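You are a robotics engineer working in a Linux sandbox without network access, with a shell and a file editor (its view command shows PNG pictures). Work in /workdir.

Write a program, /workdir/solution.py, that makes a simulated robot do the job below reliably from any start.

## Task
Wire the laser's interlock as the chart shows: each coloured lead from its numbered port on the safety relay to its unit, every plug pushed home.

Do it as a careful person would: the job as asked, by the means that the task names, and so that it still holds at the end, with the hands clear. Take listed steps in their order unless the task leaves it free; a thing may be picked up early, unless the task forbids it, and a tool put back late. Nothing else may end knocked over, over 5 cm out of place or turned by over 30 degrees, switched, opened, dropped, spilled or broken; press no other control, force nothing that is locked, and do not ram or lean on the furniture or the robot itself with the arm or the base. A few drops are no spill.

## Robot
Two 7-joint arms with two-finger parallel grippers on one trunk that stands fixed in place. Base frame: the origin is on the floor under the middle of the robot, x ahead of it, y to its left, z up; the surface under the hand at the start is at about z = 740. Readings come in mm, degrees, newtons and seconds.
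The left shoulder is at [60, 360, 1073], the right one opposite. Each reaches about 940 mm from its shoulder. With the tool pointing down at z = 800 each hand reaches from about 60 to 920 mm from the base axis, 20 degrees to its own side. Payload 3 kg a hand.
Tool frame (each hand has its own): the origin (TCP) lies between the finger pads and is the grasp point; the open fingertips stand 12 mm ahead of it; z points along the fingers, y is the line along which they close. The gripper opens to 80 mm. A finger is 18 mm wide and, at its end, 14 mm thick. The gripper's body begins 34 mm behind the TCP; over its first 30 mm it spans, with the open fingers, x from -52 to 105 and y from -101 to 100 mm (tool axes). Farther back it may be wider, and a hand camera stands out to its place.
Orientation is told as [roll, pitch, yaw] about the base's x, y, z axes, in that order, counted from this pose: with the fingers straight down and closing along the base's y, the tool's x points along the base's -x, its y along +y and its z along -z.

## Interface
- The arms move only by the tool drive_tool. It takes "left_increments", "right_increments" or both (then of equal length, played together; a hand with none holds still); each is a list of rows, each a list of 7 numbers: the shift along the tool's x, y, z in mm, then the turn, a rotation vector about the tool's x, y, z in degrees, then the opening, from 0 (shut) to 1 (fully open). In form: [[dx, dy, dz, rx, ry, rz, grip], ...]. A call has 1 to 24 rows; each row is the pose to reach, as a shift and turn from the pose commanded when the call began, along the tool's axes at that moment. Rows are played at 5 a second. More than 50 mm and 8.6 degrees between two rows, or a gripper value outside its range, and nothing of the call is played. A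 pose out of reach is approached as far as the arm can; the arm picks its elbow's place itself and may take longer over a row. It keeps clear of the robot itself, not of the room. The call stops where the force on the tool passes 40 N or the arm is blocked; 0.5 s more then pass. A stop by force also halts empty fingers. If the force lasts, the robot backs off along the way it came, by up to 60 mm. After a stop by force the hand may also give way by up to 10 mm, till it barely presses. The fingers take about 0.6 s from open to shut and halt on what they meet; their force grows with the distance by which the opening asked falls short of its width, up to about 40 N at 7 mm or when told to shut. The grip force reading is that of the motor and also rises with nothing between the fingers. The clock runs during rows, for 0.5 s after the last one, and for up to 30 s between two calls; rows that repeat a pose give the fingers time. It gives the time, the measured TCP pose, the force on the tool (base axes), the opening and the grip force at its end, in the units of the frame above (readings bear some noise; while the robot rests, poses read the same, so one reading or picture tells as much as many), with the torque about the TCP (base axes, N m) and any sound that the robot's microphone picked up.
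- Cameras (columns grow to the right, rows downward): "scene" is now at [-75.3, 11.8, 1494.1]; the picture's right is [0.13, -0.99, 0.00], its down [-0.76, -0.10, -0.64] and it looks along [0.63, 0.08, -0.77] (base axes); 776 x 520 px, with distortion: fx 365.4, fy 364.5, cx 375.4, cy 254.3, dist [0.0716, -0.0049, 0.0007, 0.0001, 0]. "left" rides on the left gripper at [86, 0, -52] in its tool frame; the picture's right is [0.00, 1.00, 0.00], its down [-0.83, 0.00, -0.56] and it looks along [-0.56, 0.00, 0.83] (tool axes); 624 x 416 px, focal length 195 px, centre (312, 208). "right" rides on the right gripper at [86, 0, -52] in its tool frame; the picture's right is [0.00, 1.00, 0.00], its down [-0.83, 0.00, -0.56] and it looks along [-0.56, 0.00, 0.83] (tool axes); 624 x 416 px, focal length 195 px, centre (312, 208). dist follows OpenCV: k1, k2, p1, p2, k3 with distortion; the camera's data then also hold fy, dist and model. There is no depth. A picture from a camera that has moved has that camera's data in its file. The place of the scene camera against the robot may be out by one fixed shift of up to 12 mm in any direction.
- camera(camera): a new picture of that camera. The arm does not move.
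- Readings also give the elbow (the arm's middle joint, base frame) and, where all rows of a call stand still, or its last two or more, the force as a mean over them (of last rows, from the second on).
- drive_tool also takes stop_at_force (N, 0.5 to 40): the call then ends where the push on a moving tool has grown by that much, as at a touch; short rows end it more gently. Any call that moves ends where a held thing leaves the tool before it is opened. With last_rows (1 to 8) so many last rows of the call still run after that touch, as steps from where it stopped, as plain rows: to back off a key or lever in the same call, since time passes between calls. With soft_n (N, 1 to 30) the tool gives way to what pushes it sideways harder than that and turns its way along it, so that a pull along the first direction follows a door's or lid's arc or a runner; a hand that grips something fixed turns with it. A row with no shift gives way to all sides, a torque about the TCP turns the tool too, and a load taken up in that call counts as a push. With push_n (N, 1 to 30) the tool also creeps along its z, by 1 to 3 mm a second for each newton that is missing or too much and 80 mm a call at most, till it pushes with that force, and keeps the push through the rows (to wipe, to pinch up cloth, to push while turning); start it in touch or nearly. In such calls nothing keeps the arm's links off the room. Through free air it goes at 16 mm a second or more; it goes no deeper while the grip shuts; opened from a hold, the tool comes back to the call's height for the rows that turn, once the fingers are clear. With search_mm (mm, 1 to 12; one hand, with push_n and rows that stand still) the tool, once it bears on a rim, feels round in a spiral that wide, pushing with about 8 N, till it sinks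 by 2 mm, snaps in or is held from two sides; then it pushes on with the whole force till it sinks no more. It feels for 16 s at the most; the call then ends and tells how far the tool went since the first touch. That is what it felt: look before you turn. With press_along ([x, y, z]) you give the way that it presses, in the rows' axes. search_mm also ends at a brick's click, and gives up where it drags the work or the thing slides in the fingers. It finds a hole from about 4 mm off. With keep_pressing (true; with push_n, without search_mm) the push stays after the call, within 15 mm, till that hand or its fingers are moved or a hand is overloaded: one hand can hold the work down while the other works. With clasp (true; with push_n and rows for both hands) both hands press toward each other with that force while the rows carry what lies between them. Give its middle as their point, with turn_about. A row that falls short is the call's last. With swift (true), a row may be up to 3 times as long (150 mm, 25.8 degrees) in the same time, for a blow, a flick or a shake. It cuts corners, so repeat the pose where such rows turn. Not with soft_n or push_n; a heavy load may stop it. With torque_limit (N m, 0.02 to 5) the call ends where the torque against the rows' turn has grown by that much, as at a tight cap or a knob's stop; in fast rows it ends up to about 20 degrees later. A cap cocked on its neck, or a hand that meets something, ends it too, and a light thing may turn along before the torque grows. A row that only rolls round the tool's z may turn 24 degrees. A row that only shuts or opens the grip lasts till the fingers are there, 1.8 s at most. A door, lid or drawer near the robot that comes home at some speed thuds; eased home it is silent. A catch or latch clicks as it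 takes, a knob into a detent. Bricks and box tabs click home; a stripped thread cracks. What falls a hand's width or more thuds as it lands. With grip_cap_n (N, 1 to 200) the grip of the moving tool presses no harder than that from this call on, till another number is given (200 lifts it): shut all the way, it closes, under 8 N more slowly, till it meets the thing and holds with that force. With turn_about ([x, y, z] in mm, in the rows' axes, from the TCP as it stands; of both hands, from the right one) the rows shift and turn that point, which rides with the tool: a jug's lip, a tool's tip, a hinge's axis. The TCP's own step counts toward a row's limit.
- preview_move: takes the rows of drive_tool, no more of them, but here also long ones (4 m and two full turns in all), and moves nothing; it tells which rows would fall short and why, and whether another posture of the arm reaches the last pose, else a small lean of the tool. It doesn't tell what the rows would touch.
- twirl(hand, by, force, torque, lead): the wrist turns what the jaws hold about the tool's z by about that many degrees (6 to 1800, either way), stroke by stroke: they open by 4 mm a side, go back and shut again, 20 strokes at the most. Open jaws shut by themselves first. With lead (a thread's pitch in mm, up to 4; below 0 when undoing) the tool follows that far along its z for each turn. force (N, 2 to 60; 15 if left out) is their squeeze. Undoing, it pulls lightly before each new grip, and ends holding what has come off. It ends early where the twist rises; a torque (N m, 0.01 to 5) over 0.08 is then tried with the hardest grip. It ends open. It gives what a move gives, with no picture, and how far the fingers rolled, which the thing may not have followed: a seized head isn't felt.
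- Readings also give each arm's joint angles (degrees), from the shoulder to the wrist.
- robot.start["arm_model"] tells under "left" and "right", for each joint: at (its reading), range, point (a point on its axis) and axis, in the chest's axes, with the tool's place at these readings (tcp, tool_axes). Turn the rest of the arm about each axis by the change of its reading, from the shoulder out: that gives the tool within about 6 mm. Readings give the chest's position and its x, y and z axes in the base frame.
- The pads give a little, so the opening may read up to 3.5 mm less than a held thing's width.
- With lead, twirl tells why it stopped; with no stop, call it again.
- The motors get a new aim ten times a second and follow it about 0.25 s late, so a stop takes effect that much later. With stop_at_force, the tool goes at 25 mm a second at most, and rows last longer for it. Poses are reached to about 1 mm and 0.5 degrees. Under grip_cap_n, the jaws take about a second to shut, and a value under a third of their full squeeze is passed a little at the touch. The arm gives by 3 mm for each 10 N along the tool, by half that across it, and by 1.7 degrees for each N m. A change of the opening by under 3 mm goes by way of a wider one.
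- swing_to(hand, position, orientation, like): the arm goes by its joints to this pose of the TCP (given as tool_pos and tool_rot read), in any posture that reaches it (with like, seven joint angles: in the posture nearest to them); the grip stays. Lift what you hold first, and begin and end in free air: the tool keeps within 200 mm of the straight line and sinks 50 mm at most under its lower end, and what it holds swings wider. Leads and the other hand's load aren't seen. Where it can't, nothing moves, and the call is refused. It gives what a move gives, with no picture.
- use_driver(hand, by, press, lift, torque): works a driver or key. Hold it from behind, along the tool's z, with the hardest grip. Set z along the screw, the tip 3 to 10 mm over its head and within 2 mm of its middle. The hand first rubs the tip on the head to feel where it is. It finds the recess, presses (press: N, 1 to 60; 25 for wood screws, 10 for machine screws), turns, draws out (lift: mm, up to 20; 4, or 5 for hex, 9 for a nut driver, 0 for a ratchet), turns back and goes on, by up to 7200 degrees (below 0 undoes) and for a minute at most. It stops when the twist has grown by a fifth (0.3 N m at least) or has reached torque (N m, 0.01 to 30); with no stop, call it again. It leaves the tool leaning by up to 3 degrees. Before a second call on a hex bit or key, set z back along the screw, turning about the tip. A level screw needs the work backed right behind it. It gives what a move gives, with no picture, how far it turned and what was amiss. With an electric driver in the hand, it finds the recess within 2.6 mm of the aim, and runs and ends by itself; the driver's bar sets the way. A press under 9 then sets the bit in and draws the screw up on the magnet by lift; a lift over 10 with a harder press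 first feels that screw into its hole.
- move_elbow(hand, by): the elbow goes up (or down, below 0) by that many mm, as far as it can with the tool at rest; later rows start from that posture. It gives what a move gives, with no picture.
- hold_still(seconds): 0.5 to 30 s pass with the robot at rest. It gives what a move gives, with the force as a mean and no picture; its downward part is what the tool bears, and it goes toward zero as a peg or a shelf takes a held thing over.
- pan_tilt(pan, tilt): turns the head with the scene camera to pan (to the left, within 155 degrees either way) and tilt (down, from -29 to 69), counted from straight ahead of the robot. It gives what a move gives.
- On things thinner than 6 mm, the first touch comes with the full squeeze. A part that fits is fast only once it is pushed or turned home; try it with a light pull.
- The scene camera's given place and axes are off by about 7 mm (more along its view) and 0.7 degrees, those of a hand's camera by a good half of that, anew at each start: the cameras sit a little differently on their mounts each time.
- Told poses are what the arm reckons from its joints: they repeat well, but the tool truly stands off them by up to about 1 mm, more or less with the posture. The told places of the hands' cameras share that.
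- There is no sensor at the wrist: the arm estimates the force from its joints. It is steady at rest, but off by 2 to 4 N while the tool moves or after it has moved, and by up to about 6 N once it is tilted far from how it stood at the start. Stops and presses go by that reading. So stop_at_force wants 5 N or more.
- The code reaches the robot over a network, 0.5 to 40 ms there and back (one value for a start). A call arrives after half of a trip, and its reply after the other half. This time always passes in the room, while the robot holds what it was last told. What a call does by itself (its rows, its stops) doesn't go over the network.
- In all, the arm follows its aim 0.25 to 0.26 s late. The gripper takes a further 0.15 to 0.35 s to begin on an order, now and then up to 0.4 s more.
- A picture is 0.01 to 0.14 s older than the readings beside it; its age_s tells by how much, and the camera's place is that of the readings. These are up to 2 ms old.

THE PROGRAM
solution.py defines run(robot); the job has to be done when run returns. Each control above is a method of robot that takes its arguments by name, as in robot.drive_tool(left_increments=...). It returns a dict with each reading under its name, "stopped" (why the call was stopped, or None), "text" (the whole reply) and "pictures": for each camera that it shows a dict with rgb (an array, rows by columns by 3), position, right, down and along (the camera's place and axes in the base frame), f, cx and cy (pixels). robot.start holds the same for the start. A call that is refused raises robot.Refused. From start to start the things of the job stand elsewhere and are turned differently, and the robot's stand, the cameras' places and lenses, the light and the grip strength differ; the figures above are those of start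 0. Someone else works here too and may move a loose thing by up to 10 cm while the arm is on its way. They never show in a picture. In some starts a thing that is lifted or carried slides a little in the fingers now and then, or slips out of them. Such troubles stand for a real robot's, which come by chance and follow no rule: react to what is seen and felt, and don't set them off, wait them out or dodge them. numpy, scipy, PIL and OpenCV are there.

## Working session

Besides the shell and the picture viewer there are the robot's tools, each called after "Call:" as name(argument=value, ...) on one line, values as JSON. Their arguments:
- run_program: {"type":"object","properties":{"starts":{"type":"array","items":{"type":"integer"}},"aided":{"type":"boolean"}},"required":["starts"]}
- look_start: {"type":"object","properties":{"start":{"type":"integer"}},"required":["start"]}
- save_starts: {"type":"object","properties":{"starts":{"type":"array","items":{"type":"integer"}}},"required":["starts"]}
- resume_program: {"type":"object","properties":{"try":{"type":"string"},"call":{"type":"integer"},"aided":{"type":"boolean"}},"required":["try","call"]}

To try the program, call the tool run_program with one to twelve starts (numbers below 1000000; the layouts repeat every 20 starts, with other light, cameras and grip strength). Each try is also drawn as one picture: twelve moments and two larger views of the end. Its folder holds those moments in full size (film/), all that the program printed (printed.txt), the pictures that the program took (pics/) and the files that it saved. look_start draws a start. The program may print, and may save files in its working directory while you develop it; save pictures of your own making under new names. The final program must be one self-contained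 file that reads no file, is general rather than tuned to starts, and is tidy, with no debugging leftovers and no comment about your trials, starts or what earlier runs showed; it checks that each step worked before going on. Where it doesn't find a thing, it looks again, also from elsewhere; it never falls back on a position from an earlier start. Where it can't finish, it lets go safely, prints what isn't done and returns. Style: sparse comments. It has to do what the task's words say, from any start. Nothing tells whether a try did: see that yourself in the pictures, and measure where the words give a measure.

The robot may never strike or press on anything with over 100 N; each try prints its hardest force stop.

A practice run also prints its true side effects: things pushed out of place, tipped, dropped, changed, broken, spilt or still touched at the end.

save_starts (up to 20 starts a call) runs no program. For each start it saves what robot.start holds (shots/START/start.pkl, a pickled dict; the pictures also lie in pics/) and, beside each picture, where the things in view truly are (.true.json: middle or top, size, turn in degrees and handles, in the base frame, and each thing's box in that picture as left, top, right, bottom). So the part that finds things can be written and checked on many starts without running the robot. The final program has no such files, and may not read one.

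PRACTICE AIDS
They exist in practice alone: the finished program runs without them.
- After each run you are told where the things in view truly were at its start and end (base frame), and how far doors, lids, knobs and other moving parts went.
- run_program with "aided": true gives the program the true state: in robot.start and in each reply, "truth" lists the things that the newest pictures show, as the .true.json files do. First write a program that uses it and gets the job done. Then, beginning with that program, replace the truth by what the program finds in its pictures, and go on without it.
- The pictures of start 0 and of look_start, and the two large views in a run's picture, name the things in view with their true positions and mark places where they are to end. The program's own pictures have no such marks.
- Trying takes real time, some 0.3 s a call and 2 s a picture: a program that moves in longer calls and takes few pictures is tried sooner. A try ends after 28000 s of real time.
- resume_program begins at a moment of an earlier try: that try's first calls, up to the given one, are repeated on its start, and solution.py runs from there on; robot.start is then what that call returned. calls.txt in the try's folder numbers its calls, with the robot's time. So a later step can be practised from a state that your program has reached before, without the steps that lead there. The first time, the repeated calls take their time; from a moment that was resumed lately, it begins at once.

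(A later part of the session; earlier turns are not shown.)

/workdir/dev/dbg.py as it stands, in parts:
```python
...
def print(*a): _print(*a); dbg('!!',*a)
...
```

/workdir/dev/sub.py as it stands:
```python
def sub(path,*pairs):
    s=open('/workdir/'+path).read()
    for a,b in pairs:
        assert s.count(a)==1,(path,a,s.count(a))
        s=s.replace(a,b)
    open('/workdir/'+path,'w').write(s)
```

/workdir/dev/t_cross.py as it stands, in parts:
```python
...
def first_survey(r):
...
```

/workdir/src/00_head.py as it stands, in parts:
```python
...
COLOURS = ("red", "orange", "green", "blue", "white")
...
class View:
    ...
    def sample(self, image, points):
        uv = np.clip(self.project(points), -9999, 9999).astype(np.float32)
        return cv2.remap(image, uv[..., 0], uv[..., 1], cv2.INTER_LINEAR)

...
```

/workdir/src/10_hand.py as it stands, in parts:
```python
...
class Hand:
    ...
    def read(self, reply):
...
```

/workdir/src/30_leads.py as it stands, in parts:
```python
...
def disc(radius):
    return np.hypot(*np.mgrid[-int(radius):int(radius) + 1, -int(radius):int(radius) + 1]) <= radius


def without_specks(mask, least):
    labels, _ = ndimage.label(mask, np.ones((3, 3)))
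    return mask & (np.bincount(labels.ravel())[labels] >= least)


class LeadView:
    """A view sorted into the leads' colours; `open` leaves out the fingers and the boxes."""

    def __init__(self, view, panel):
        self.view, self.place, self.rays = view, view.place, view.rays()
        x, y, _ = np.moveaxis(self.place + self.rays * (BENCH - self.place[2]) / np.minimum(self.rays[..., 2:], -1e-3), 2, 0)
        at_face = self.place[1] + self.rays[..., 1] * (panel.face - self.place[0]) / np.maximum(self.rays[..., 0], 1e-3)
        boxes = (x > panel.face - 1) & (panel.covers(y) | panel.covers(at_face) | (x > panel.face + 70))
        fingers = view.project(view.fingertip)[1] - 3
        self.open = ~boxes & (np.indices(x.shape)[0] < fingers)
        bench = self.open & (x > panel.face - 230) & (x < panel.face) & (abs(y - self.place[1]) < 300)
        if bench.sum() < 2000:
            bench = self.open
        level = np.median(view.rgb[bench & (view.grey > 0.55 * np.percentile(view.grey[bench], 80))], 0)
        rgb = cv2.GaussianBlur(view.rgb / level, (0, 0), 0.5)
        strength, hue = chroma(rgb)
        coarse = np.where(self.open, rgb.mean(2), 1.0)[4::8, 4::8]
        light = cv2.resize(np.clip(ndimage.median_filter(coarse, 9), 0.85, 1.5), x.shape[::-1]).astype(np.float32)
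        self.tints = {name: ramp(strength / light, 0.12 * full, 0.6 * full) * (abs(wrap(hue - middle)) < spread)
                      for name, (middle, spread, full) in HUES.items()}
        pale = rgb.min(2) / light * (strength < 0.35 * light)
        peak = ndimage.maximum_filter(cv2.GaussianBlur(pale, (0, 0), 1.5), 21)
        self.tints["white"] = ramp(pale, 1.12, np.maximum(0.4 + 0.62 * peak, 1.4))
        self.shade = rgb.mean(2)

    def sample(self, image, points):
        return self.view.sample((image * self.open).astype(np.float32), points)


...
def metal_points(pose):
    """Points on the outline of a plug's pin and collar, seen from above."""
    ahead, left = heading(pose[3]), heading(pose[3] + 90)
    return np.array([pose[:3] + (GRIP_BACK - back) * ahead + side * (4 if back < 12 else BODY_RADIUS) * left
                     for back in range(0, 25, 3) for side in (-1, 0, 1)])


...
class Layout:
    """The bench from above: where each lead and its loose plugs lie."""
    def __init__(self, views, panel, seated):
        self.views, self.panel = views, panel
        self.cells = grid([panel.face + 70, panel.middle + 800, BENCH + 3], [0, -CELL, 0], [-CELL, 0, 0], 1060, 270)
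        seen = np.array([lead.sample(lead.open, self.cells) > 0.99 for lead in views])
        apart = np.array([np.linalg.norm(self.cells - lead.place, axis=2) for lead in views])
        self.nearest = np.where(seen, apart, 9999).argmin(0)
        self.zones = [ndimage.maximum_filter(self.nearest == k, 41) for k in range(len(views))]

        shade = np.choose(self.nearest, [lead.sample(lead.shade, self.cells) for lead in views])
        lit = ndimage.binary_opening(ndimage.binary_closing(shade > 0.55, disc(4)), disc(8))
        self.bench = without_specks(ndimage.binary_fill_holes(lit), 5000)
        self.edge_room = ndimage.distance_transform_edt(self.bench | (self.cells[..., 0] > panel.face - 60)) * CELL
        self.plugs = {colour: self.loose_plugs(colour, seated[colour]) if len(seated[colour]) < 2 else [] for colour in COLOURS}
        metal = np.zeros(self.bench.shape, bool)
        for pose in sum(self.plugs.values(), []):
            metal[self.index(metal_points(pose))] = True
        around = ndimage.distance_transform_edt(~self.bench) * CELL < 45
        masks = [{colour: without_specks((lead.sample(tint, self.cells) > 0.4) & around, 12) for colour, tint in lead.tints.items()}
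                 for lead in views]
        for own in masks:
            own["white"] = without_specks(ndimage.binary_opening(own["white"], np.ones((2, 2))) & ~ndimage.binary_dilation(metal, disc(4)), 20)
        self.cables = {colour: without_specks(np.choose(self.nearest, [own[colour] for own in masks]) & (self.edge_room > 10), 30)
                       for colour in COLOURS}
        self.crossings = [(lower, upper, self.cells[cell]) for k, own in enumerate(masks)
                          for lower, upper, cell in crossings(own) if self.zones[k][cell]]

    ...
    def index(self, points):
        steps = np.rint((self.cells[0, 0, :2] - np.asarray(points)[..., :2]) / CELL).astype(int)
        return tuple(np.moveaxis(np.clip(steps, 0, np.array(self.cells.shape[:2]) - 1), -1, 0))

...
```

```bash
cd /workdir; cat src/20_panel.py; cat dev/dbg.py dev/off.py dev/t_plan.py dev/t_cross.py dev/mosaic.py dev/sub.py dev/build.sh; ls runs | tail -30; nproc; free -g
```

```text
def yellow(rgb):
    hue, saturation, value = cv2.split(cv2.cvtColor(rgb.astype(np.uint8), cv2.COLOR_RGB2HSV))
    return (hue >= 20) & (hue <= 34) & (saturation > 120) & (value > 50)


def locate_relay(picture):
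    """Rough middle of the relay's front edge, from the scene camera."""
    v, u = np.nonzero(ndimage.binary_opening(yellow(picture["rgb"]), np.ones((4, 4))))
    if len(u) < 300:
        return None
    matrix = np.array([[picture["f"], 0, picture["cx"]], [0, picture.get("fy", picture["f"]), picture["cy"]], [0, 0, 1]])
    pixels = np.stack([u, v], 1).astype(np.float32)[:, None] + 0.5
    flat = cv2.undistortPoints(pixels, matrix, np.array(picture.get("dist", np.zeros(5)), float))[:, 0]
    rays = np.c_[flat, np.ones(len(flat))] @ np.array([picture["right"], picture["down"], picture["along"]])
    x, y, _ = (picture["position"] + rays * (BENCH - picture["position"][2]) / rays[:, 2:]).T
    front = np.percentile(x[x > 0], 2)
    y = y[abs(x - front - 10) < 25]
    middle = max(np.arange(-700, 700, 4), key=lambda c: np.sum(abs(y - c) < 100))
    return np.array([front, np.mean(np.percentile(y[abs(y - middle) < 115], [2, 98]))])


def ring_match(image, step):
    """Correlation with a socket's pale ring and dark hole; `step` is the image's mm a pixel."""
    half = int(9.5 / step)
    radius = np.hypot(*np.mgrid[-half - 6:half + 7, -half - 6:half + 7]) * step
    ring = np.clip((radius - 4.3) / step + 0.5, 0, 1) * np.clip((9.2 - radius) / step + 0.5, 0, 1)
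    ring = ndimage.gaussian_filter(ring, 0.9 / step)[6:-6, 6:-6]
    inside = radius[6:-6, 6:-6] < 10.5
    ring = (ring - ring[inside].mean()) * inside
    image = image.astype(float)
    dot, total, squares = (cv2.filter2D(a, -1, b.astype(float))[half:-half, half:-half]
                           for a, b in ((image, ring), (image, inside), (image ** 2, inside)))
    return dot / np.linalg.norm(ring) / np.sqrt(squares - total ** 2 / inside.sum() + 4.0 * inside.sum())


def find_rings(view, relay):
    """The sockets in a view, left to right, and the index of port 1 among them."""
    xs = relay[0] + np.arange(-80.0, 60.0)
    left = relay[1] + 500
    score = np.array([ring_match(view.sample(view.grey, grid([x, left + 9, BENCH + SOCKET_HEIGHT + 9], [0, -1, 0], -UP,
                                                             1018, 19)), 1.0)[0] for x in xs])
    wide = ndimage.maximum_filter(score, (5, 5))
    ports = sum(np.roll(wide, -int(k * PORT_PITCH), 1) for k in range(5)) / 5
    row, first = np.unravel_index(ports.argmax(), ports.shape)
    if ports[row, first] < 0.7:
        return None
    peaks = np.argwhere((score == ndimage.maximum_filter(score, (21, 25))) & (score > 0.65))
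    peaks = sorted((p for p in peaks if abs(p[0] - row) < 9), key=lambda p: p[1])
    index = int(np.argmin([abs(p[1] - first) for p in peaks]))
    return np.array([[xs[i], left - j, BENCH + SOCKET_HEIGHT] for i, j in peaks]), index


def ring_pixel(view, socket, reach):
    step, span = 0.5, int(reach / 0.5)
    half = (19 + span) * step
    points = grid(socket + [0, -half, half], [0, step, 0], -step * UP, 39 + 2 * span, 39 + 2 * span)
    uv = view.project(points)
    if uv.min() < 0 or (uv > np.array(view.grey.shape[::-1]) - 1).any():
        return None
    score = ring_match(view.sample(view.grey, points), step)
    i, j = np.unravel_index(score.argmax(), score.shape)
    if score[i, j] < 0.78 or min(i, j) == 0 or max(i, j) == 2 * span:
        return None
    down, across = ((a - c) / (2 * (a - 2 * b + c)) for a, b, c in (score[i - 1:i + 2, j], score[i, j - 1:j + 2]))
    return view.project(socket + step * np.array([0, j + across - span, span - i - down]))


def adjust(views, sockets):
    """Fits both cameras' mounts and the row of sockets to views (hand index, view) together."""
    count, middle = len(sockets), sockets[:, 1].mean()

    def row(p):
        y = p[15:15 + count]
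        return np.c_[p[12] + p[13] * (y - middle) / 1000, y, np.full(count, p[14])]

    def misfit(p):
        shifts = p[15 + count:].reshape(-1, 3)
        parts = [p[:12] / np.tile([4, 4, 6, 0.45, 0.45, 0.45], 2), shifts.ravel() / 0.6]
        for (hand, view), (which, pixels), shift in zip(views, sightings, shifts):
            view.correct(p[6 * hand:6 * hand + 6])
            parts.append((view.project(row(p)[which] + shift) - pixels).ravel() / 0.3)
        return np.concatenate(parts)

    p = np.r_[np.zeros(12), sockets[:, 0].mean(), 0, sockets[0, 2], sockets[:, 1], np.zeros(3 * len(views))]
    for reach in (14, 8, 4):
        sightings = []
        for hand, view in views:
            view.correct(p[6 * hand:6 * hand + 6])
            found = {k: ring_pixel(view, s, reach) for k, s in enumerate(row(p)) if np.linalg.norm(s - view.place) < 420}
            found = {k: uv for k, uv in found.items() if uv is not None}
            sightings.append((list(found), np.reshape(list(found.values()), (-1, 2))))
        p = least_squares(misfit, p, loss="cauchy").x
    misfit(p)
    seen = np.bincount([k for which, _ in sightings for k in which], minlength=count)
    return p[:12].reshape(2, 6), row(p), seen


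class Panel:
    """The row of boxes; `sockets` maps port numbers and unit names to places."""

    def __init__(self, sockets):
        self.sockets = sockets
        places = np.array(list(sockets.values()))
        self.face = places[:, 0].mean()
        self.right, self.left = places[:, 1].min() - 36, places[:, 1].max() + 36
        self.middle = (self.left + self.right) / 2
        self.standoff = float(np.clip(500.0, self.face - 215, self.face - 130))

    def covers(self, y):
        return (y > self.right) & (y < self.left)

    def gap(self, pos, yaw):
        """How far a hand that grips at bench height stays from the boxes."""
        outline = pos + HAND_OUTLINE @ [heading(yaw), heading(yaw + 90)]
        beside = np.maximum(self.right - outline[:, 1], outline[:, 1] - self.left)
        return np.maximum(self.face - outline[:, 0], beside).min()


import pickle as _pk, time as _time, traceback as _tb
LOG=[]; _f=open('dbg.txt','w'); _N=[0,0.0]
np.set_printoptions(precision=1,suppress=True,linewidth=220)
def dbg(*a): _f.write('%3d %4.0f '%tuple(_N)+' '.join(map(str,a))+'\n'); _f.flush()
_print=print
def print(*a): _print(*a); dbg('!!',*a)
def extra(r): return [l[:130] for l in r['text'].split('\n') if l and not l.startswith(('left_','right_','chest','head','time_s','left joints','right joints'))]
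class _Robot:
    def __init__(s,r): s.r=r; s.start=r.start; s.Refused=r.Refused; s.last=None
    def __getattr__(s,n):
        def call(**k):
            if n=='swing_to':
                h=JOB[0].hands[k['hand']=='right']; p=h.arm.chain(np.linspace(h.joints,k['like'],20))[0]; sw='max x %d (ends %d %d) min z %d'%(p[:,0].max(),p[0,0],p[-1,0],p[:,2].min())
            try: r=getattr(s.r,n)(**k)
            except s.Refused as e: dbg('!! REFUSED',n,e); raise
            _N[0]+=1; _N[1]=r.get('time_s',_N[1]); s.last=r
            if n=='swing_to': dbg('   swing',k['hand'],np.array(k['position']),sw)
            return r
        return call
def _wrap(cls,name):
    def deco(f):
        old=getattr(cls,name); setattr(cls,name,lambda self,*a,**k:f(old,self,*a,**k))
    return deco
JOB=[None]
def _rel(p):
    P=JOB[0] and JOB[0].panel
    return np.array(p[:3])-([P.face,P.sockets['port 3'][1],BENCH] if P else 0)
@_wrap(Job,'__init__')
def _(old,self,robot): JOB[0]=self; old(self,robot)
@_wrap(Hand,'look')
def _(old,self):
    v=old(self); import sys
    fr=sys._getframe(2); names=[]
    while fr and len(names)<6: names.append(fr.f_code.co_name); fr=fr.f_back
    tag=[n for n in names if n not in('look','_','<lambda>','visit')][0]; self.truth=self.robot.last.get('truth')
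    if len(LOG)%5==0: _save()
    LOG.append(dict(n=_N[0],tag=tag,side=self.side,mount=self.mount.copy(),pos=self.pos.copy(),angles=self.angles.copy(),gap=self.gap,truth=self.truth,seated=set(JOB[0].seated),colour=getattr(JOB[0],'_c',None)))
    return v
@_wrap(Hand,'play')
def _(old,self,poses,**o):
    r=old(self,poses,**o); e=extra(self.reply)
    er=self.pos-poses[-1][0]; tu=Rotation.from_matrix(self.rot@poses[-1][1].T).as_rotvec(degrees=True)
    if not o and (np.linalg.norm(er)>2.5 or np.linalg.norm(tu)>1.2): dbg('   OFF',er,tu,'F',self.force,self.joints)
    if o or r or e or (self.opening in(0,24) and len(poses)==4 and poses[0] is poses[1]): dbg('   play',self.side[0],{k:v for k,v in o.items() if k!='press_along'},_rel(self.pos),'F',self.force,'gap',self.gap,e)
    return r
@_wrap(Planner,'best')
def _(old,self):
    t=_time.process_time(); m=old(self); L=self.layout
    dbg('SEE',{c:[tuple(int(x) for x in (*_rel(p)[:2],p[3])) for p in P] for c,P in L.plugs.items() if P},{c:o for c,o in self.over.items() if o},'parks',self.parks)
    if m: dbg('MOVE',m.hand.side,m.colour,_rel(m.pose),round(m.pose[3]),'->',m.socket or _rel(m.route[-1][0]),'hoist %d'%_rel(m.route[4][0])[1] if any(l[2] for l in m.route) else '','grip %.1f'%m.grip.cost,'cpu %.1f'%(_time.process_time()-t)); self.job._c=m.colour
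    return m
def _truth(hand,colour,near):
    T=[t for t in getattr(hand,'truth',None) or [] if t['name']==colour+' plug']
    if not T: return None
    t=min(T,key=lambda t:np.linalg.norm(np.array(t['centre'])-near)); a=wrap(t['yaw']+90)
    return np.array(t['centre'])-5*heading(a)-near,float(a),t['tilt']
_grips=grips
def grips(panel,pose,obs):
    g=_grips(panel,pose,obs); import sys
    if sys._getframe(1).f_code.co_name=='take' and g: dbg('   close',_rel(pose),pose[3:],'best %.1f'%g[0].cost,np.array(g[0].angles),g[0].opening,g[0].back,'truth',[_truth(h,JOB[0]._c,pose[:3]) for h in JOB[0].hands if abs(h.pos[1]-pose[1])<60 and h.pos[2]<900])
    return g
@_wrap(Job,'held_height')
def _(old,self,hand,colour,back):
    r=old(self,hand,colour,back); dbg('   held',np.round(r,2).tolist(),'back',back,'truth',_truth(hand,colour,hand.pos)); return r
@_wrap(Job,'find_panel')
def _(old,self):
    old(self); dbg('PANEL',round(self.panel.face,1),round(self.panel.sockets['port 3'][1],1),self.hands[0].mount,self.hands[1].mount,{c:[int(_rel(self.panel.sockets[e])[1]) for e in E] for c,E in self.ends.items()})
@_wrap(Job,'inspect')
def _(old,self,todo,*a):
    r=old(self,todo,*a)
    if todo: dbg('INSPECT',{e[0]+e[-1]:(round(float(r[e]),1) if e in r else None) for e in todo})
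    return r
def _save(): _pk.dump(dict(log=LOG,sockets=JOB[0].panel and JOB[0].panel.sockets),open('log.pkl','wb'))
_run=run
def run(robot):
    try: _run(_Robot(robot))
    except Exception: dbg('!! CRASH',_tb.format_exc())
    finally:
        import resource; dbg('END',len(JOB[0].seated),'MB',resource.getrusage(resource.RUSAGE_SELF).ru_maxrss//1024); _save()
import pickle,glob,os,sys,time
for f in sorted(glob.glob('/workdir/src/*.py')): exec(open(f).read())
np.set_printoptions(precision=1,suppress=True,linewidth=200)
def tplugs(truth):
    return [(t['name'].split()[0],np.array(t['centre'],float),wrap(t['yaw']+90),t['tilt']) for t in truth if t['name'].endswith('plug')]
NAMES=['STOP','KEY',1,2,3,4,5,'DOOR','BEACON','SHUTTER']; OFFS=[265,170,74,37,0,-37,-74,-170,-265,-360]
def mkpanel(xf,y3): return Panel({n:np.array([xf,y3+o,780.]) for n,o in zip(NAMES,OFFS)})
BGR={'red':(0,0,255),'orange':(0,150,255),'green':(0,200,0),'blue':(255,80,0),'white':(255,255,255)}
def draw(lay,truth=()):
    im=np.zeros(lay.bench.shape+(3,),np.uint8); im[lay.bench]=70; im[lay.metal]=130
    for c in COLOURS: im[lay.cables[c]]=BGR[c]
    for c in COLOURS:
        for p in lay.plugs[c]:
            a,b=(np.array(lay.index(q))[::-1] for q in (p[:3]-15*heading(p[3]),p[:3]+33*heading(p[3])))
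            cv2.line(im,tuple(map(int,a)),tuple(map(int,b)),(255,0,255),1)
    return im
import json
def load_run(name):
    d=pickle.load(open(f'/workdir/runs/{name}/log.pkl','rb'))
    files=[f for f in sorted(glob.glob(f'/workdir/runs/{name}/pics/*.png'),key=lambda f:int(os.path.basename(f).split('_')[0])) if not f.endswith('scene.png') and not os.path.basename(f).startswith('000')]
    assert len(files)>=len(d['log']),(len(files),len(d['log']))
    for l,f in zip(d['log'],files): assert l['side'] in f; l['file']=f
    ren={**{f'port {k}':k for k in range(1,6)},**{f'unit of port {k+1}':n for k,n in enumerate(['DOOR','STOP','BEACON','KEY','SHUTTER'])}}
    for l in d['log']: l['seated']={ren.get(e,e) for e in l['seated']}
    S={ren.get(k,k):v for k,v in (d['sockets'] or {}).items()}
    return d['log'],(Panel(dict(sorted(S.items(),key=lambda kv:-kv[1][1]))) if S else None)
def picture(f):
    p=json.load(open(f[:-4]+'.json')); p['rgb']=cv2.imread(f)[...,::-1].copy(); return p
def view_of(l): return View(picture(l['file']),l['mount'],l['pos']+orientation(*l['angles'])@[12.,0,15])
def lead_of(l,panel): return LeadView(view_of(l),panel)
exec(open('dev/off.py').read())
import json
class R: pass
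def curve(p,q,za=0):
    best=None
    for k in np.arange(20,300,5):
        a=p[:2]-23*heading(p[3])[:2];d=q[:2]-23*heading(q[3])[:2];b=a-k*heading(p[3])[:2];c=d-k*heading(q[3])[:2]
        t=np.linspace(0,1,80)[:,None];P=(1-t)**3*a+3*t*(1-t)**2*b+3*t*t*(1-t)*c+t**3*d
        if np.linalg.norm(np.diff(P,axis=0),axis=1).sum()>340: break
    return P
class ML(Layout):
    def __init__(s,panel,state,order,seated):
        s.panel=panel;s.cells=grid([panel.face+70,panel.middle+800,BENCH+3],[0,-CELL,0],[-CELL,0,0],1060,270)
        lab=np.zeros((270,1060),np.uint8)
        for c in order:
            P=np.array(s.index(curve(*state[c])))[::-1].T.astype(np.int32);k=COLOURS.index(c)+1
            cv2.polylines(lab,[P],False,k,3)
            for p in state[c]: cv2.line(lab,*[tuple(map(int,np.array(s.index(p[:3]+u*heading(p[3])))[::-1])) for u in(-8,5)],k,9)
        s.bench=(s.cells[...,0]>panel.face-260)&(abs(s.cells[...,1]-panel.middle)<720)
        s.edge_room=ndimage.distance_transform_edt(s.bench)*CELL
        s.cables={c:(lab==COLOURS.index(c)+1)&s.bench for c in COLOURS}; s.metal=lab*0>0
        s.plugs={c:[p for p in state[c] if p[2]<770] for c in COLOURS}
def grip_of(self,colour,pose):
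    if tuple(pose) not in self.grips: self.grips[tuple(pose)]=grip2(self,colour,pose)
    return self.grips[tuple(pose)]
def grip2(self,colour,pose):
    L=self.layout;pts=L.cells[np.any([m for m in L.cables.values()],0)];o=pts-pose[:3]
    pts=pts[(np.linalg.norm(o,axis=1)<60)&~((abs(o@heading(pose[3]+90))<10)&(abs(o@heading(pose[3]))<30))]
    return grips(self.panel,pose,np.vstack([pts]+[metal_points(x) for x in L.others(pose)])[:,:2])
Planner.grip_of=grip_of
known={}
rng=np.random.default_rng(int(os.environ.get('SEED',0)))
for s in map(int,sys.argv[1:]) if len(sys.argv)>1 else range(20):
    rb=R();rb.start=pickle.load(open(f'shots/{s}/start.pkl','rb'));job=Job(rb)
    x,y=known.get(s) or locate_relay(rb.start['pictures']['scene'])-[10,0];x,y=round((x+5)/50)*50-5,round((y+5)/50)*50-5;job.panel=pan=mkpanel(x,y)
    job.ends={'green':[1,'DOOR'],'red':['STOP',2],'orange':[3,'BEACON'],'white':['KEY',4],'blue':[5,'SHUTTER']}
    state={c:[] for c in COLOURS}
    for c,P,a,t in tplugs(json.load(open(f'shots/{s}/pics/000_scene.true.json'))['things']): state[c].append(np.r_[(P-5*heading(a))[:2],747.3,a,0])
    order=['white','blue','green','red','orange']
    if os.environ.get('SEED'):
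        rng.shuffle(order)
        for c in COLOURS:
            d=np.r_[rng.uniform(-15,15),rng.uniform(-40,40),0,0,0]; state[c]=[p+d for p in state[c]]
    out=[];t0=time.time()
    for n in range(20):
        if len(job.seated)==10: break
        pl=Planner(job,ML(pan,state,order,job.seated)); TR=[]
        _bp=Arm.best_posture
        def bp(self,st):
            r=_bp(self,st); TR.append((round(st[4][0][1]-y),round(st[-2][0][1]-y),round(st[-2][0][2]),round(r[0],1))); return r
        Arm.best_posture=bp; m=pl.best(); Arm.best_posture=_bp
        if os.environ.get('V') and n in map(int,os.environ['V'].split(',')):
            print(n,{c:[(l.side,round(l.y-y),l.near,[h.side[0] for h in l.hands]) for l in L] for c,L in pl.legs.items()},{c:o for c,o in pl.over.items() if o},pl.parks); print('  ',TR[:14],len(TR))
        if m is None: out.append('STUCK');break
        other=[p for p in state[m.colour] if p is not m.pose][0];hoist=any(l[2] for l in m.route)
        last=m.route[-1][0]
        new=np.r_[last[:2]+([23,0] if m.socket else 0),780 if m.socket else 747.3,0,0]
        if hoist:
            ly=m.route[4][0][1];side=np.sign(ly-last[1]);other=np.array([x-172,ly+45*side,747.3,side*(40 if m.socket else 28),0])
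        state[m.colour]=[new,other];order.remove(m.colour);order.append(m.colour)
        if m.socket: job.seated.add(m.socket)
        else: job.parks[m.colour]+=1
        out.append(f"{m.hand.side[0].upper()}{m.colour[0]}{'^' if hoist else '-'}{str(m.socket)[:2] if m.socket else '(%d)'%(last[1]-y)}"+('!%.0f'%m.grip.cost if m.grip.cost>2 else ''))
    print(s,round(x),round(y),' '.join(out),'%.0fs'%(time.time()-t0),flush=True)
exec(open('/workdir/dev/off.py').read())
import re
def first_survey(r):
    t=open(f'/workdir/runs/{r}/dbg.txt').read(); m=re.search(r'PANEL (\S+) (\S+) \[(.*?)\] \[(.*?)\]',t); P=mkpanel(float(m[1]),float(m[2]))
    mounts={'left':np.array(m[3].split(),float),'right':np.array(m[4].split(),float)}; V=[]
    for f in sorted(glob.glob(f'/workdir/runs/{r}/pics/*t.png'),key=lambda f:int(os.path.basename(f).split('_')[0]))[2:]:
        p=json.load(open(f[:-4]+'.json'))
        if abs(p['along'][2]+0.928)<0.02 and len(V)<2:
            side=f[:-4].split('_')[-1]; rot=orientation(0,12,0); pos=np.array(p['position'])-rot@[86,0,-52]
            V.append(View(picture(f),mounts[side],pos+rot@[12.,0,15]))
    return V,P
out=[]
for r in sys.argv[1:]:
    V,P=first_survey(r); t=time.process_time(); lay=Layout([LeadView(v,P) for v in V],P,{c:set() for c in COLOURS}); t=time.process_time()-t
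    im=np.where(lay.nearest[...,None]==0,*[v.sample(v.rgb,lay.cells) for v in V]); im=np.clip(im*1.3,0,255).astype(np.uint8)[...,::-1]
    im=cv2.resize(im,None,fx=2.3,fy=2.3,interpolation=cv2.INTER_CUBIC)
    for lo,up,p in lay.crossings:
        c=tuple(int(x*2.3) for x in lay.index(p)[::-1]); cv2.circle(im,c,16,BGR[up],1); cv2.putText(im,up[0]+'/'+lo[0],(c[0]+14,c[1]-8),0,0.5,(0,255,255),1)
    im=im[200:600,560:1880].copy(); cv2.putText(im,r,(5,20),0,0.6,(0,255,255),2); out.append(im); print(r,round(t,2),[(u[0]+'/'+l[0]) for l,u,_ in lay.crossings])
out+=[out[0]*0]*(len(out)%2); cv2.imwrite('/workdir/tmp/a.png',cv2.resize(np.vstack([np.hstack(out[i:i+2]) for i in range(0,len(out),2)]),None,fx=.72,fy=.72,interpolation=cv2.INTER_AREA))
exec(open('/workdir/dev/off.py').read())
# usage: run y0 y1 n1 n2 ... : true-colour top views of the surveys ending at calls n
r=sys.argv[1]; y0,y1=map(float,sys.argv[2:4]); log,P=load_run(r); S=[l for l in log if l['tag']=='survey']; out=[]
for a,b in zip(S[::2],S[1::2]):
    if str(b['n']) not in sys.argv[4:]: continue
    V=[view_of(l) for l in (a,b)]; w=int(y1-y0); cells=grid([P.face+30,P.sockets[3][1]+y1,743],[0,-1,0],[-1,0,0],w,330)
    k=np.argmin([np.linalg.norm(cells-v.place,axis=2) for v in V],0); im=np.where(k[...,None]==0,*[v.sample(v.rgb,cells) for v in V])
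    im=np.clip(im*1.4,0,255).astype(np.uint8)[...,::-1].copy(); cv2.putText(im,str(b['n']),(5,20),0,0.6,(0,255,255),2); out.append(im)
n=max(1,1600//out[0].shape[1]); out+=[out[0]*0]*(-len(out)%n if len(out)>n else 0)
im=np.vstack([np.hstack(out[i:i+n]) for i in range(0,len(out),n)]); s=min(1600/im.shape[1],2.5)
cv2.imwrite('/workdir/tmp/a.png',cv2.resize(im,None,fx=s,fy=s,interpolation=cv2.INTER_CUBIC))
def sub(path,*pairs):
    s=open('/workdir/'+path).read()
    for a,b in pairs:
        assert s.count(a)==1,(path,a,s.count(a))
        s=s.replace(a,b)
    open('/workdir/'+path,'w').write(s)
#!/bin/sh
cd /workdir; if [ "$1" = final ]; then cat src/*.py > solution.py; else cat src/*.py dev/dbg.py > solution.py; fi; python3 -m py_compile solution.py; python3 -m pyflakes solution.py 2>/dev/null; date
005_start4
005_start5
005_start7
006_start0
006_start16
006_start5
007_start0
008_start0
009_start0
010_start11
010_start2
010_start8
011_start0
011_start11
011_start13
011_start8
012_start1
012_start14
012_start15
012_start17
012_start3
012_start5
012_start7
012_start9
013_start1
013_start12
013_start17
013_start18
013_start6
013_start7
2
               total        used        free      shared  buff/cache   available
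Mem:               3           0           3           0           0           3
Swap:              0           0           0
```

```bash
cd /workdir; python3 dev/t_cross.py 012_start5 013_start6 011_start0 013_start1 012_start3 013_start12
```

```text
012_start5 1.66 ['b/g', 'b/g', 'r/b', 'r/w']
013_start6 1.87 ['o/r', 'b/g', 'g/w', 'o/w', 'b/g']
011_start0 1.19 ['o/r', 'g/b', 'g/w']
013_start1 1.8 ['b/g', 'r/b', 'g/b']
012_start3 1.42 ['o/r']
013_start12 1.24 []
```

View /workdir/tmp/a.png

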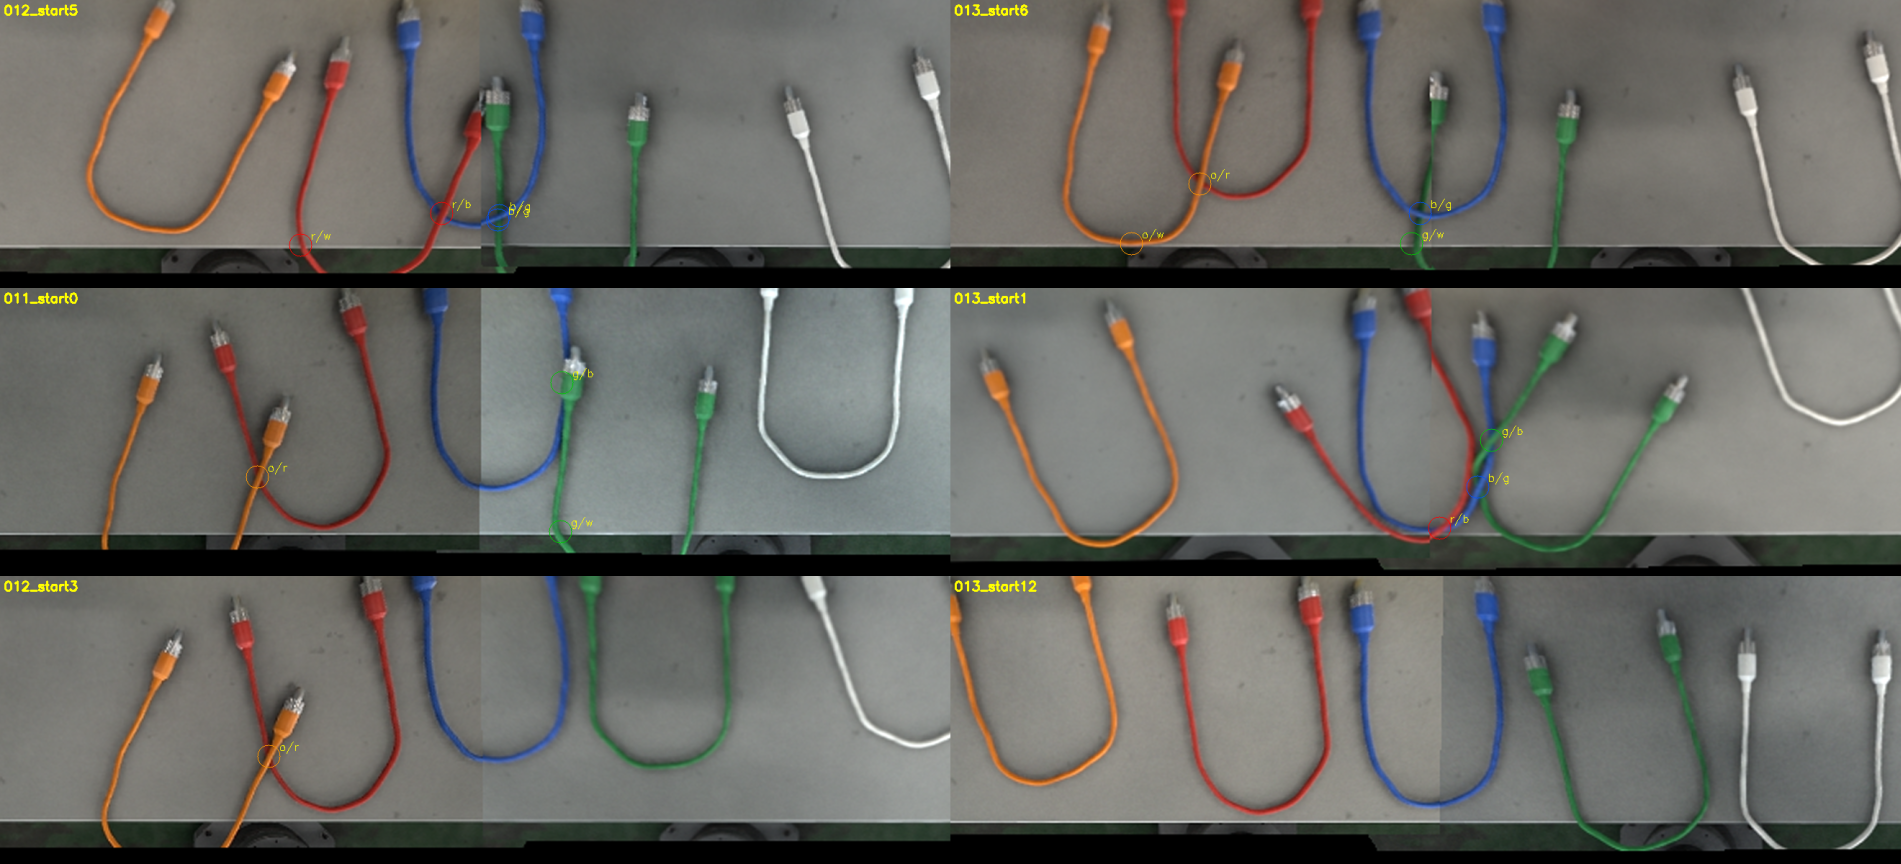

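```bash
cd /workdir; python3 - <<'E'
exec(open('dev/sub.py').read())
sub('src/30_leads.py',
('''        metal = np.zeros(self.bench.shape, bool)
        for pose in sum(self.plugs.values(), []):
            metal[self.index(metal_points(pose))] = True
''','''        shiny = self.edge_room < 3
        for pose in sum(self.plugs.values(), []):
            shiny[self.index(metal_points(pose))] = True
'''),
('''ndimage.binary_dilation(metal, disc(4)), 20)''','''ndimage.binary_dilation(shiny, disc(4)), 20)'''))
sub('dev/off.py',('; im[lay.metal]=130',''))
E
python3 dev/t_cross.py 011_start0 011_start11 011_start13 011_start8 012_start1 012_start14 012_start15 012_start17 012_start3 012_start5 012_start7 012_start9 013_start1 013_start12 013_start17 013_start18 013_start6 013_start7 010_start2
```

```text
011_start0 1.23 ['o/r', 'g/b']
011_start11 1.43 ['g/b']
011_start13 1.36 ['o/r']
011_start8 1.52 ['g/b']
012_start1 1.93 ['r/b', 'b/g', 'r/b', 'g/b']
012_start14 1.42 ['b/r', 'b/r', 'w/g']
012_start15 1.99 ['b/r']
012_start17 1.71 ['b/g']
012_start3 1.51 ['o/r']
012_start5 1.65 ['b/g', 'b/g', 'r/b']
012_start7 1.06 ['o/r', 'g/w']
012_start9 2.01 ['b/g', 'o/r', 'b/g']
013_start1 1.91 ['b/g', 'r/b', 'g/b']
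013_start12 1.31 []
013_start17 1.72 ['b/g']
013_start18 1.79 ['r/b']
013_start6 1.97 ['o/r', 'b/g', 'g/w', 'b/g']
013_start7 1.22 ['o/r', 'g/w']Traceback (most recent call last):
  File "/workdir/dev/t_cross.py", line 14, in <module>
    V,P=first_survey(r); t=time.process_time(); lay=Layout([LeadView(v,P) for v in V],P,{c:set() for c in COLOURS}); t=time.process_time()-t
        ~~~~~~~~~~~~^^^
  File "/workdir/dev/t_cross.py", line 4, in first_survey
    t=open(f'/workdir/runs/{r}/dbg.txt').read(); m=re.search(r'PANEL (\S+) (\S+) \[(.*?)\] \[(.*?)\]',t); P=mkpanel(float(m[1]),float(m[2]))
                                                                                                                          ~^^^
TypeError: 'NoneType' object is not subscriptable
```

```bash
cd /workdir; cat > tmp/w.py <<'E'
exec(open('/workdir/dev/t_cross.py').read().split('out=[]')[0])
out=[]
for r in sys.argv[1:]:
    V,P=first_survey(r); LV=[LeadView(v,P) for v in V]; lay=Layout(LV,P,{c:set() for c in COLOURS})
    for lo,up,p in lay.crossings:
        if 'white' in (lo,up):
            print(r,lo,up,p-[P.face,P.sockets[3][1],0]); i,j=lay.index(p); 
            for v in LV:
                s=np.s_[max(i-50,0):i+50,j-50:j+50]
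                a=np.clip(v.view.sample(v.view.rgb,lay.cells)*1.3,0,255).astype(np.uint8)[...,::-1].copy()
                b=np.dstack([v.sample(v.tints['white'],lay.cells)*255,(lay.edge_room<3)*100,lay.bench*50]).astype(np.uint8)
                out.append(cv2.resize(np.vstack([a[s],b[s]]),(250,500)))
cv2.imwrite('tmp/a.png',np.hstack(out))
E
python3 tmp/w.py 013_start6 013_start7 012_start14
```

```text
013_start6 white green [-273.5  -33.5  743. ]
013_start7 white green [-255.5 -261.5  743. ]
012_start14 green white [-230. -191.  743.]
```

View /workdir/tmp/a.png

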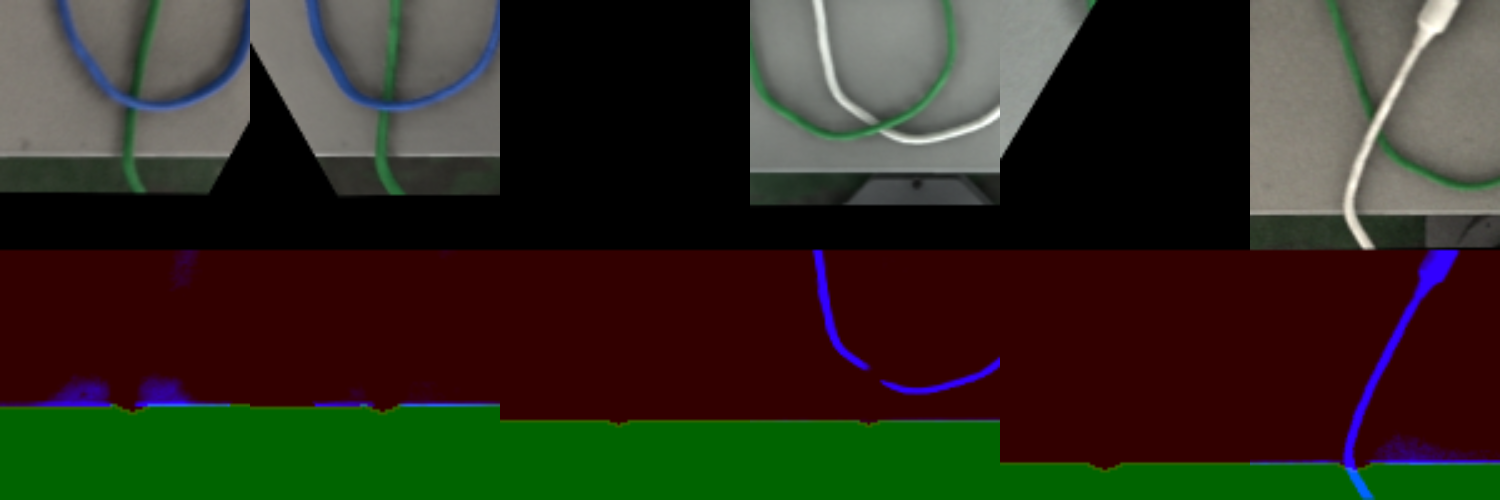

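```bash
cd /workdir; python3 - <<'E'
exec(open('dev/sub.py').read())
sub('src/30_leads.py',
('''        masks = [{colour: without_specks((lead.sample(tint, self.cells) > 0.4) & around, 12) for colour, tint in lead.tints.items()}
                 for lead in views]
        for own in masks:
            own["white"] = without_specks(ndimage.binary_opening(own["white"], np.ones((2, 2))) & ~ndimage.binary_dilation(shiny, disc(4)), 20)
''','''        masks = [{colour: traces(lead.sample(tint, self.cells) * around, 12) for colour, tint in lead.tints.items()}
                 for lead in views]
        for lead, own in zip(views, masks):
            solid = ndimage.binary_opening(own["white"], np.ones((2, 2))) & ~ndimage.binary_dilation(shiny, disc(4))
            own["white"] = traces(lead.sample(lead.tints["white"], self.cells) * solid, 20)
'''),
('''class LeadView:''','''def traces(tint, least):
    """The patches of a tint that are large enough, and strong somewhere."""
    return without_specks(ndimage.binary_propagation(tint > 0.75, np.ones((3, 3)), tint > 0.4), least)


class LeadView:'''))
E
python3 dev/t_cross.py 011_start0 011_start11 011_start13 011_start8 012_start1 012_start14 012_start15 012_start17 012_start3 012_start5 012_start7 012_start9 013_start1 013_start12 013_start17 013_start18 013_start6 013_start7
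```

```text
011_start0 1.36 ['o/r', 'g/b']
011_start11 1.56 ['g/b']
011_start13 1.53 ['o/r']
011_start8 1.75 ['g/b']
012_start1 2.21 ['r/b', 'b/g', 'r/b', 'g/b']
012_start14 1.64 ['b/r', 'b/r', 'w/g']
012_start15 2.16 ['b/r']
012_start17 1.8 ['b/g']
012_start3 1.53 ['o/r']
012_start5 1.69 ['b/g', 'b/g', 'r/b']
012_start7 1.13 ['o/r', 'g/w']
012_start9 2.01 ['b/g', 'o/r', 'b/g']
013_start1 1.96 ['b/g', 'r/b', 'g/b']
013_start12 1.36 []
013_start17 1.73 ['b/g']
013_start18 1.72 ['r/b']
013_start6 2.06 ['o/r', 'b/g', 'b/g']
013_start7 1.38 ['o/r', 'g/w']
```

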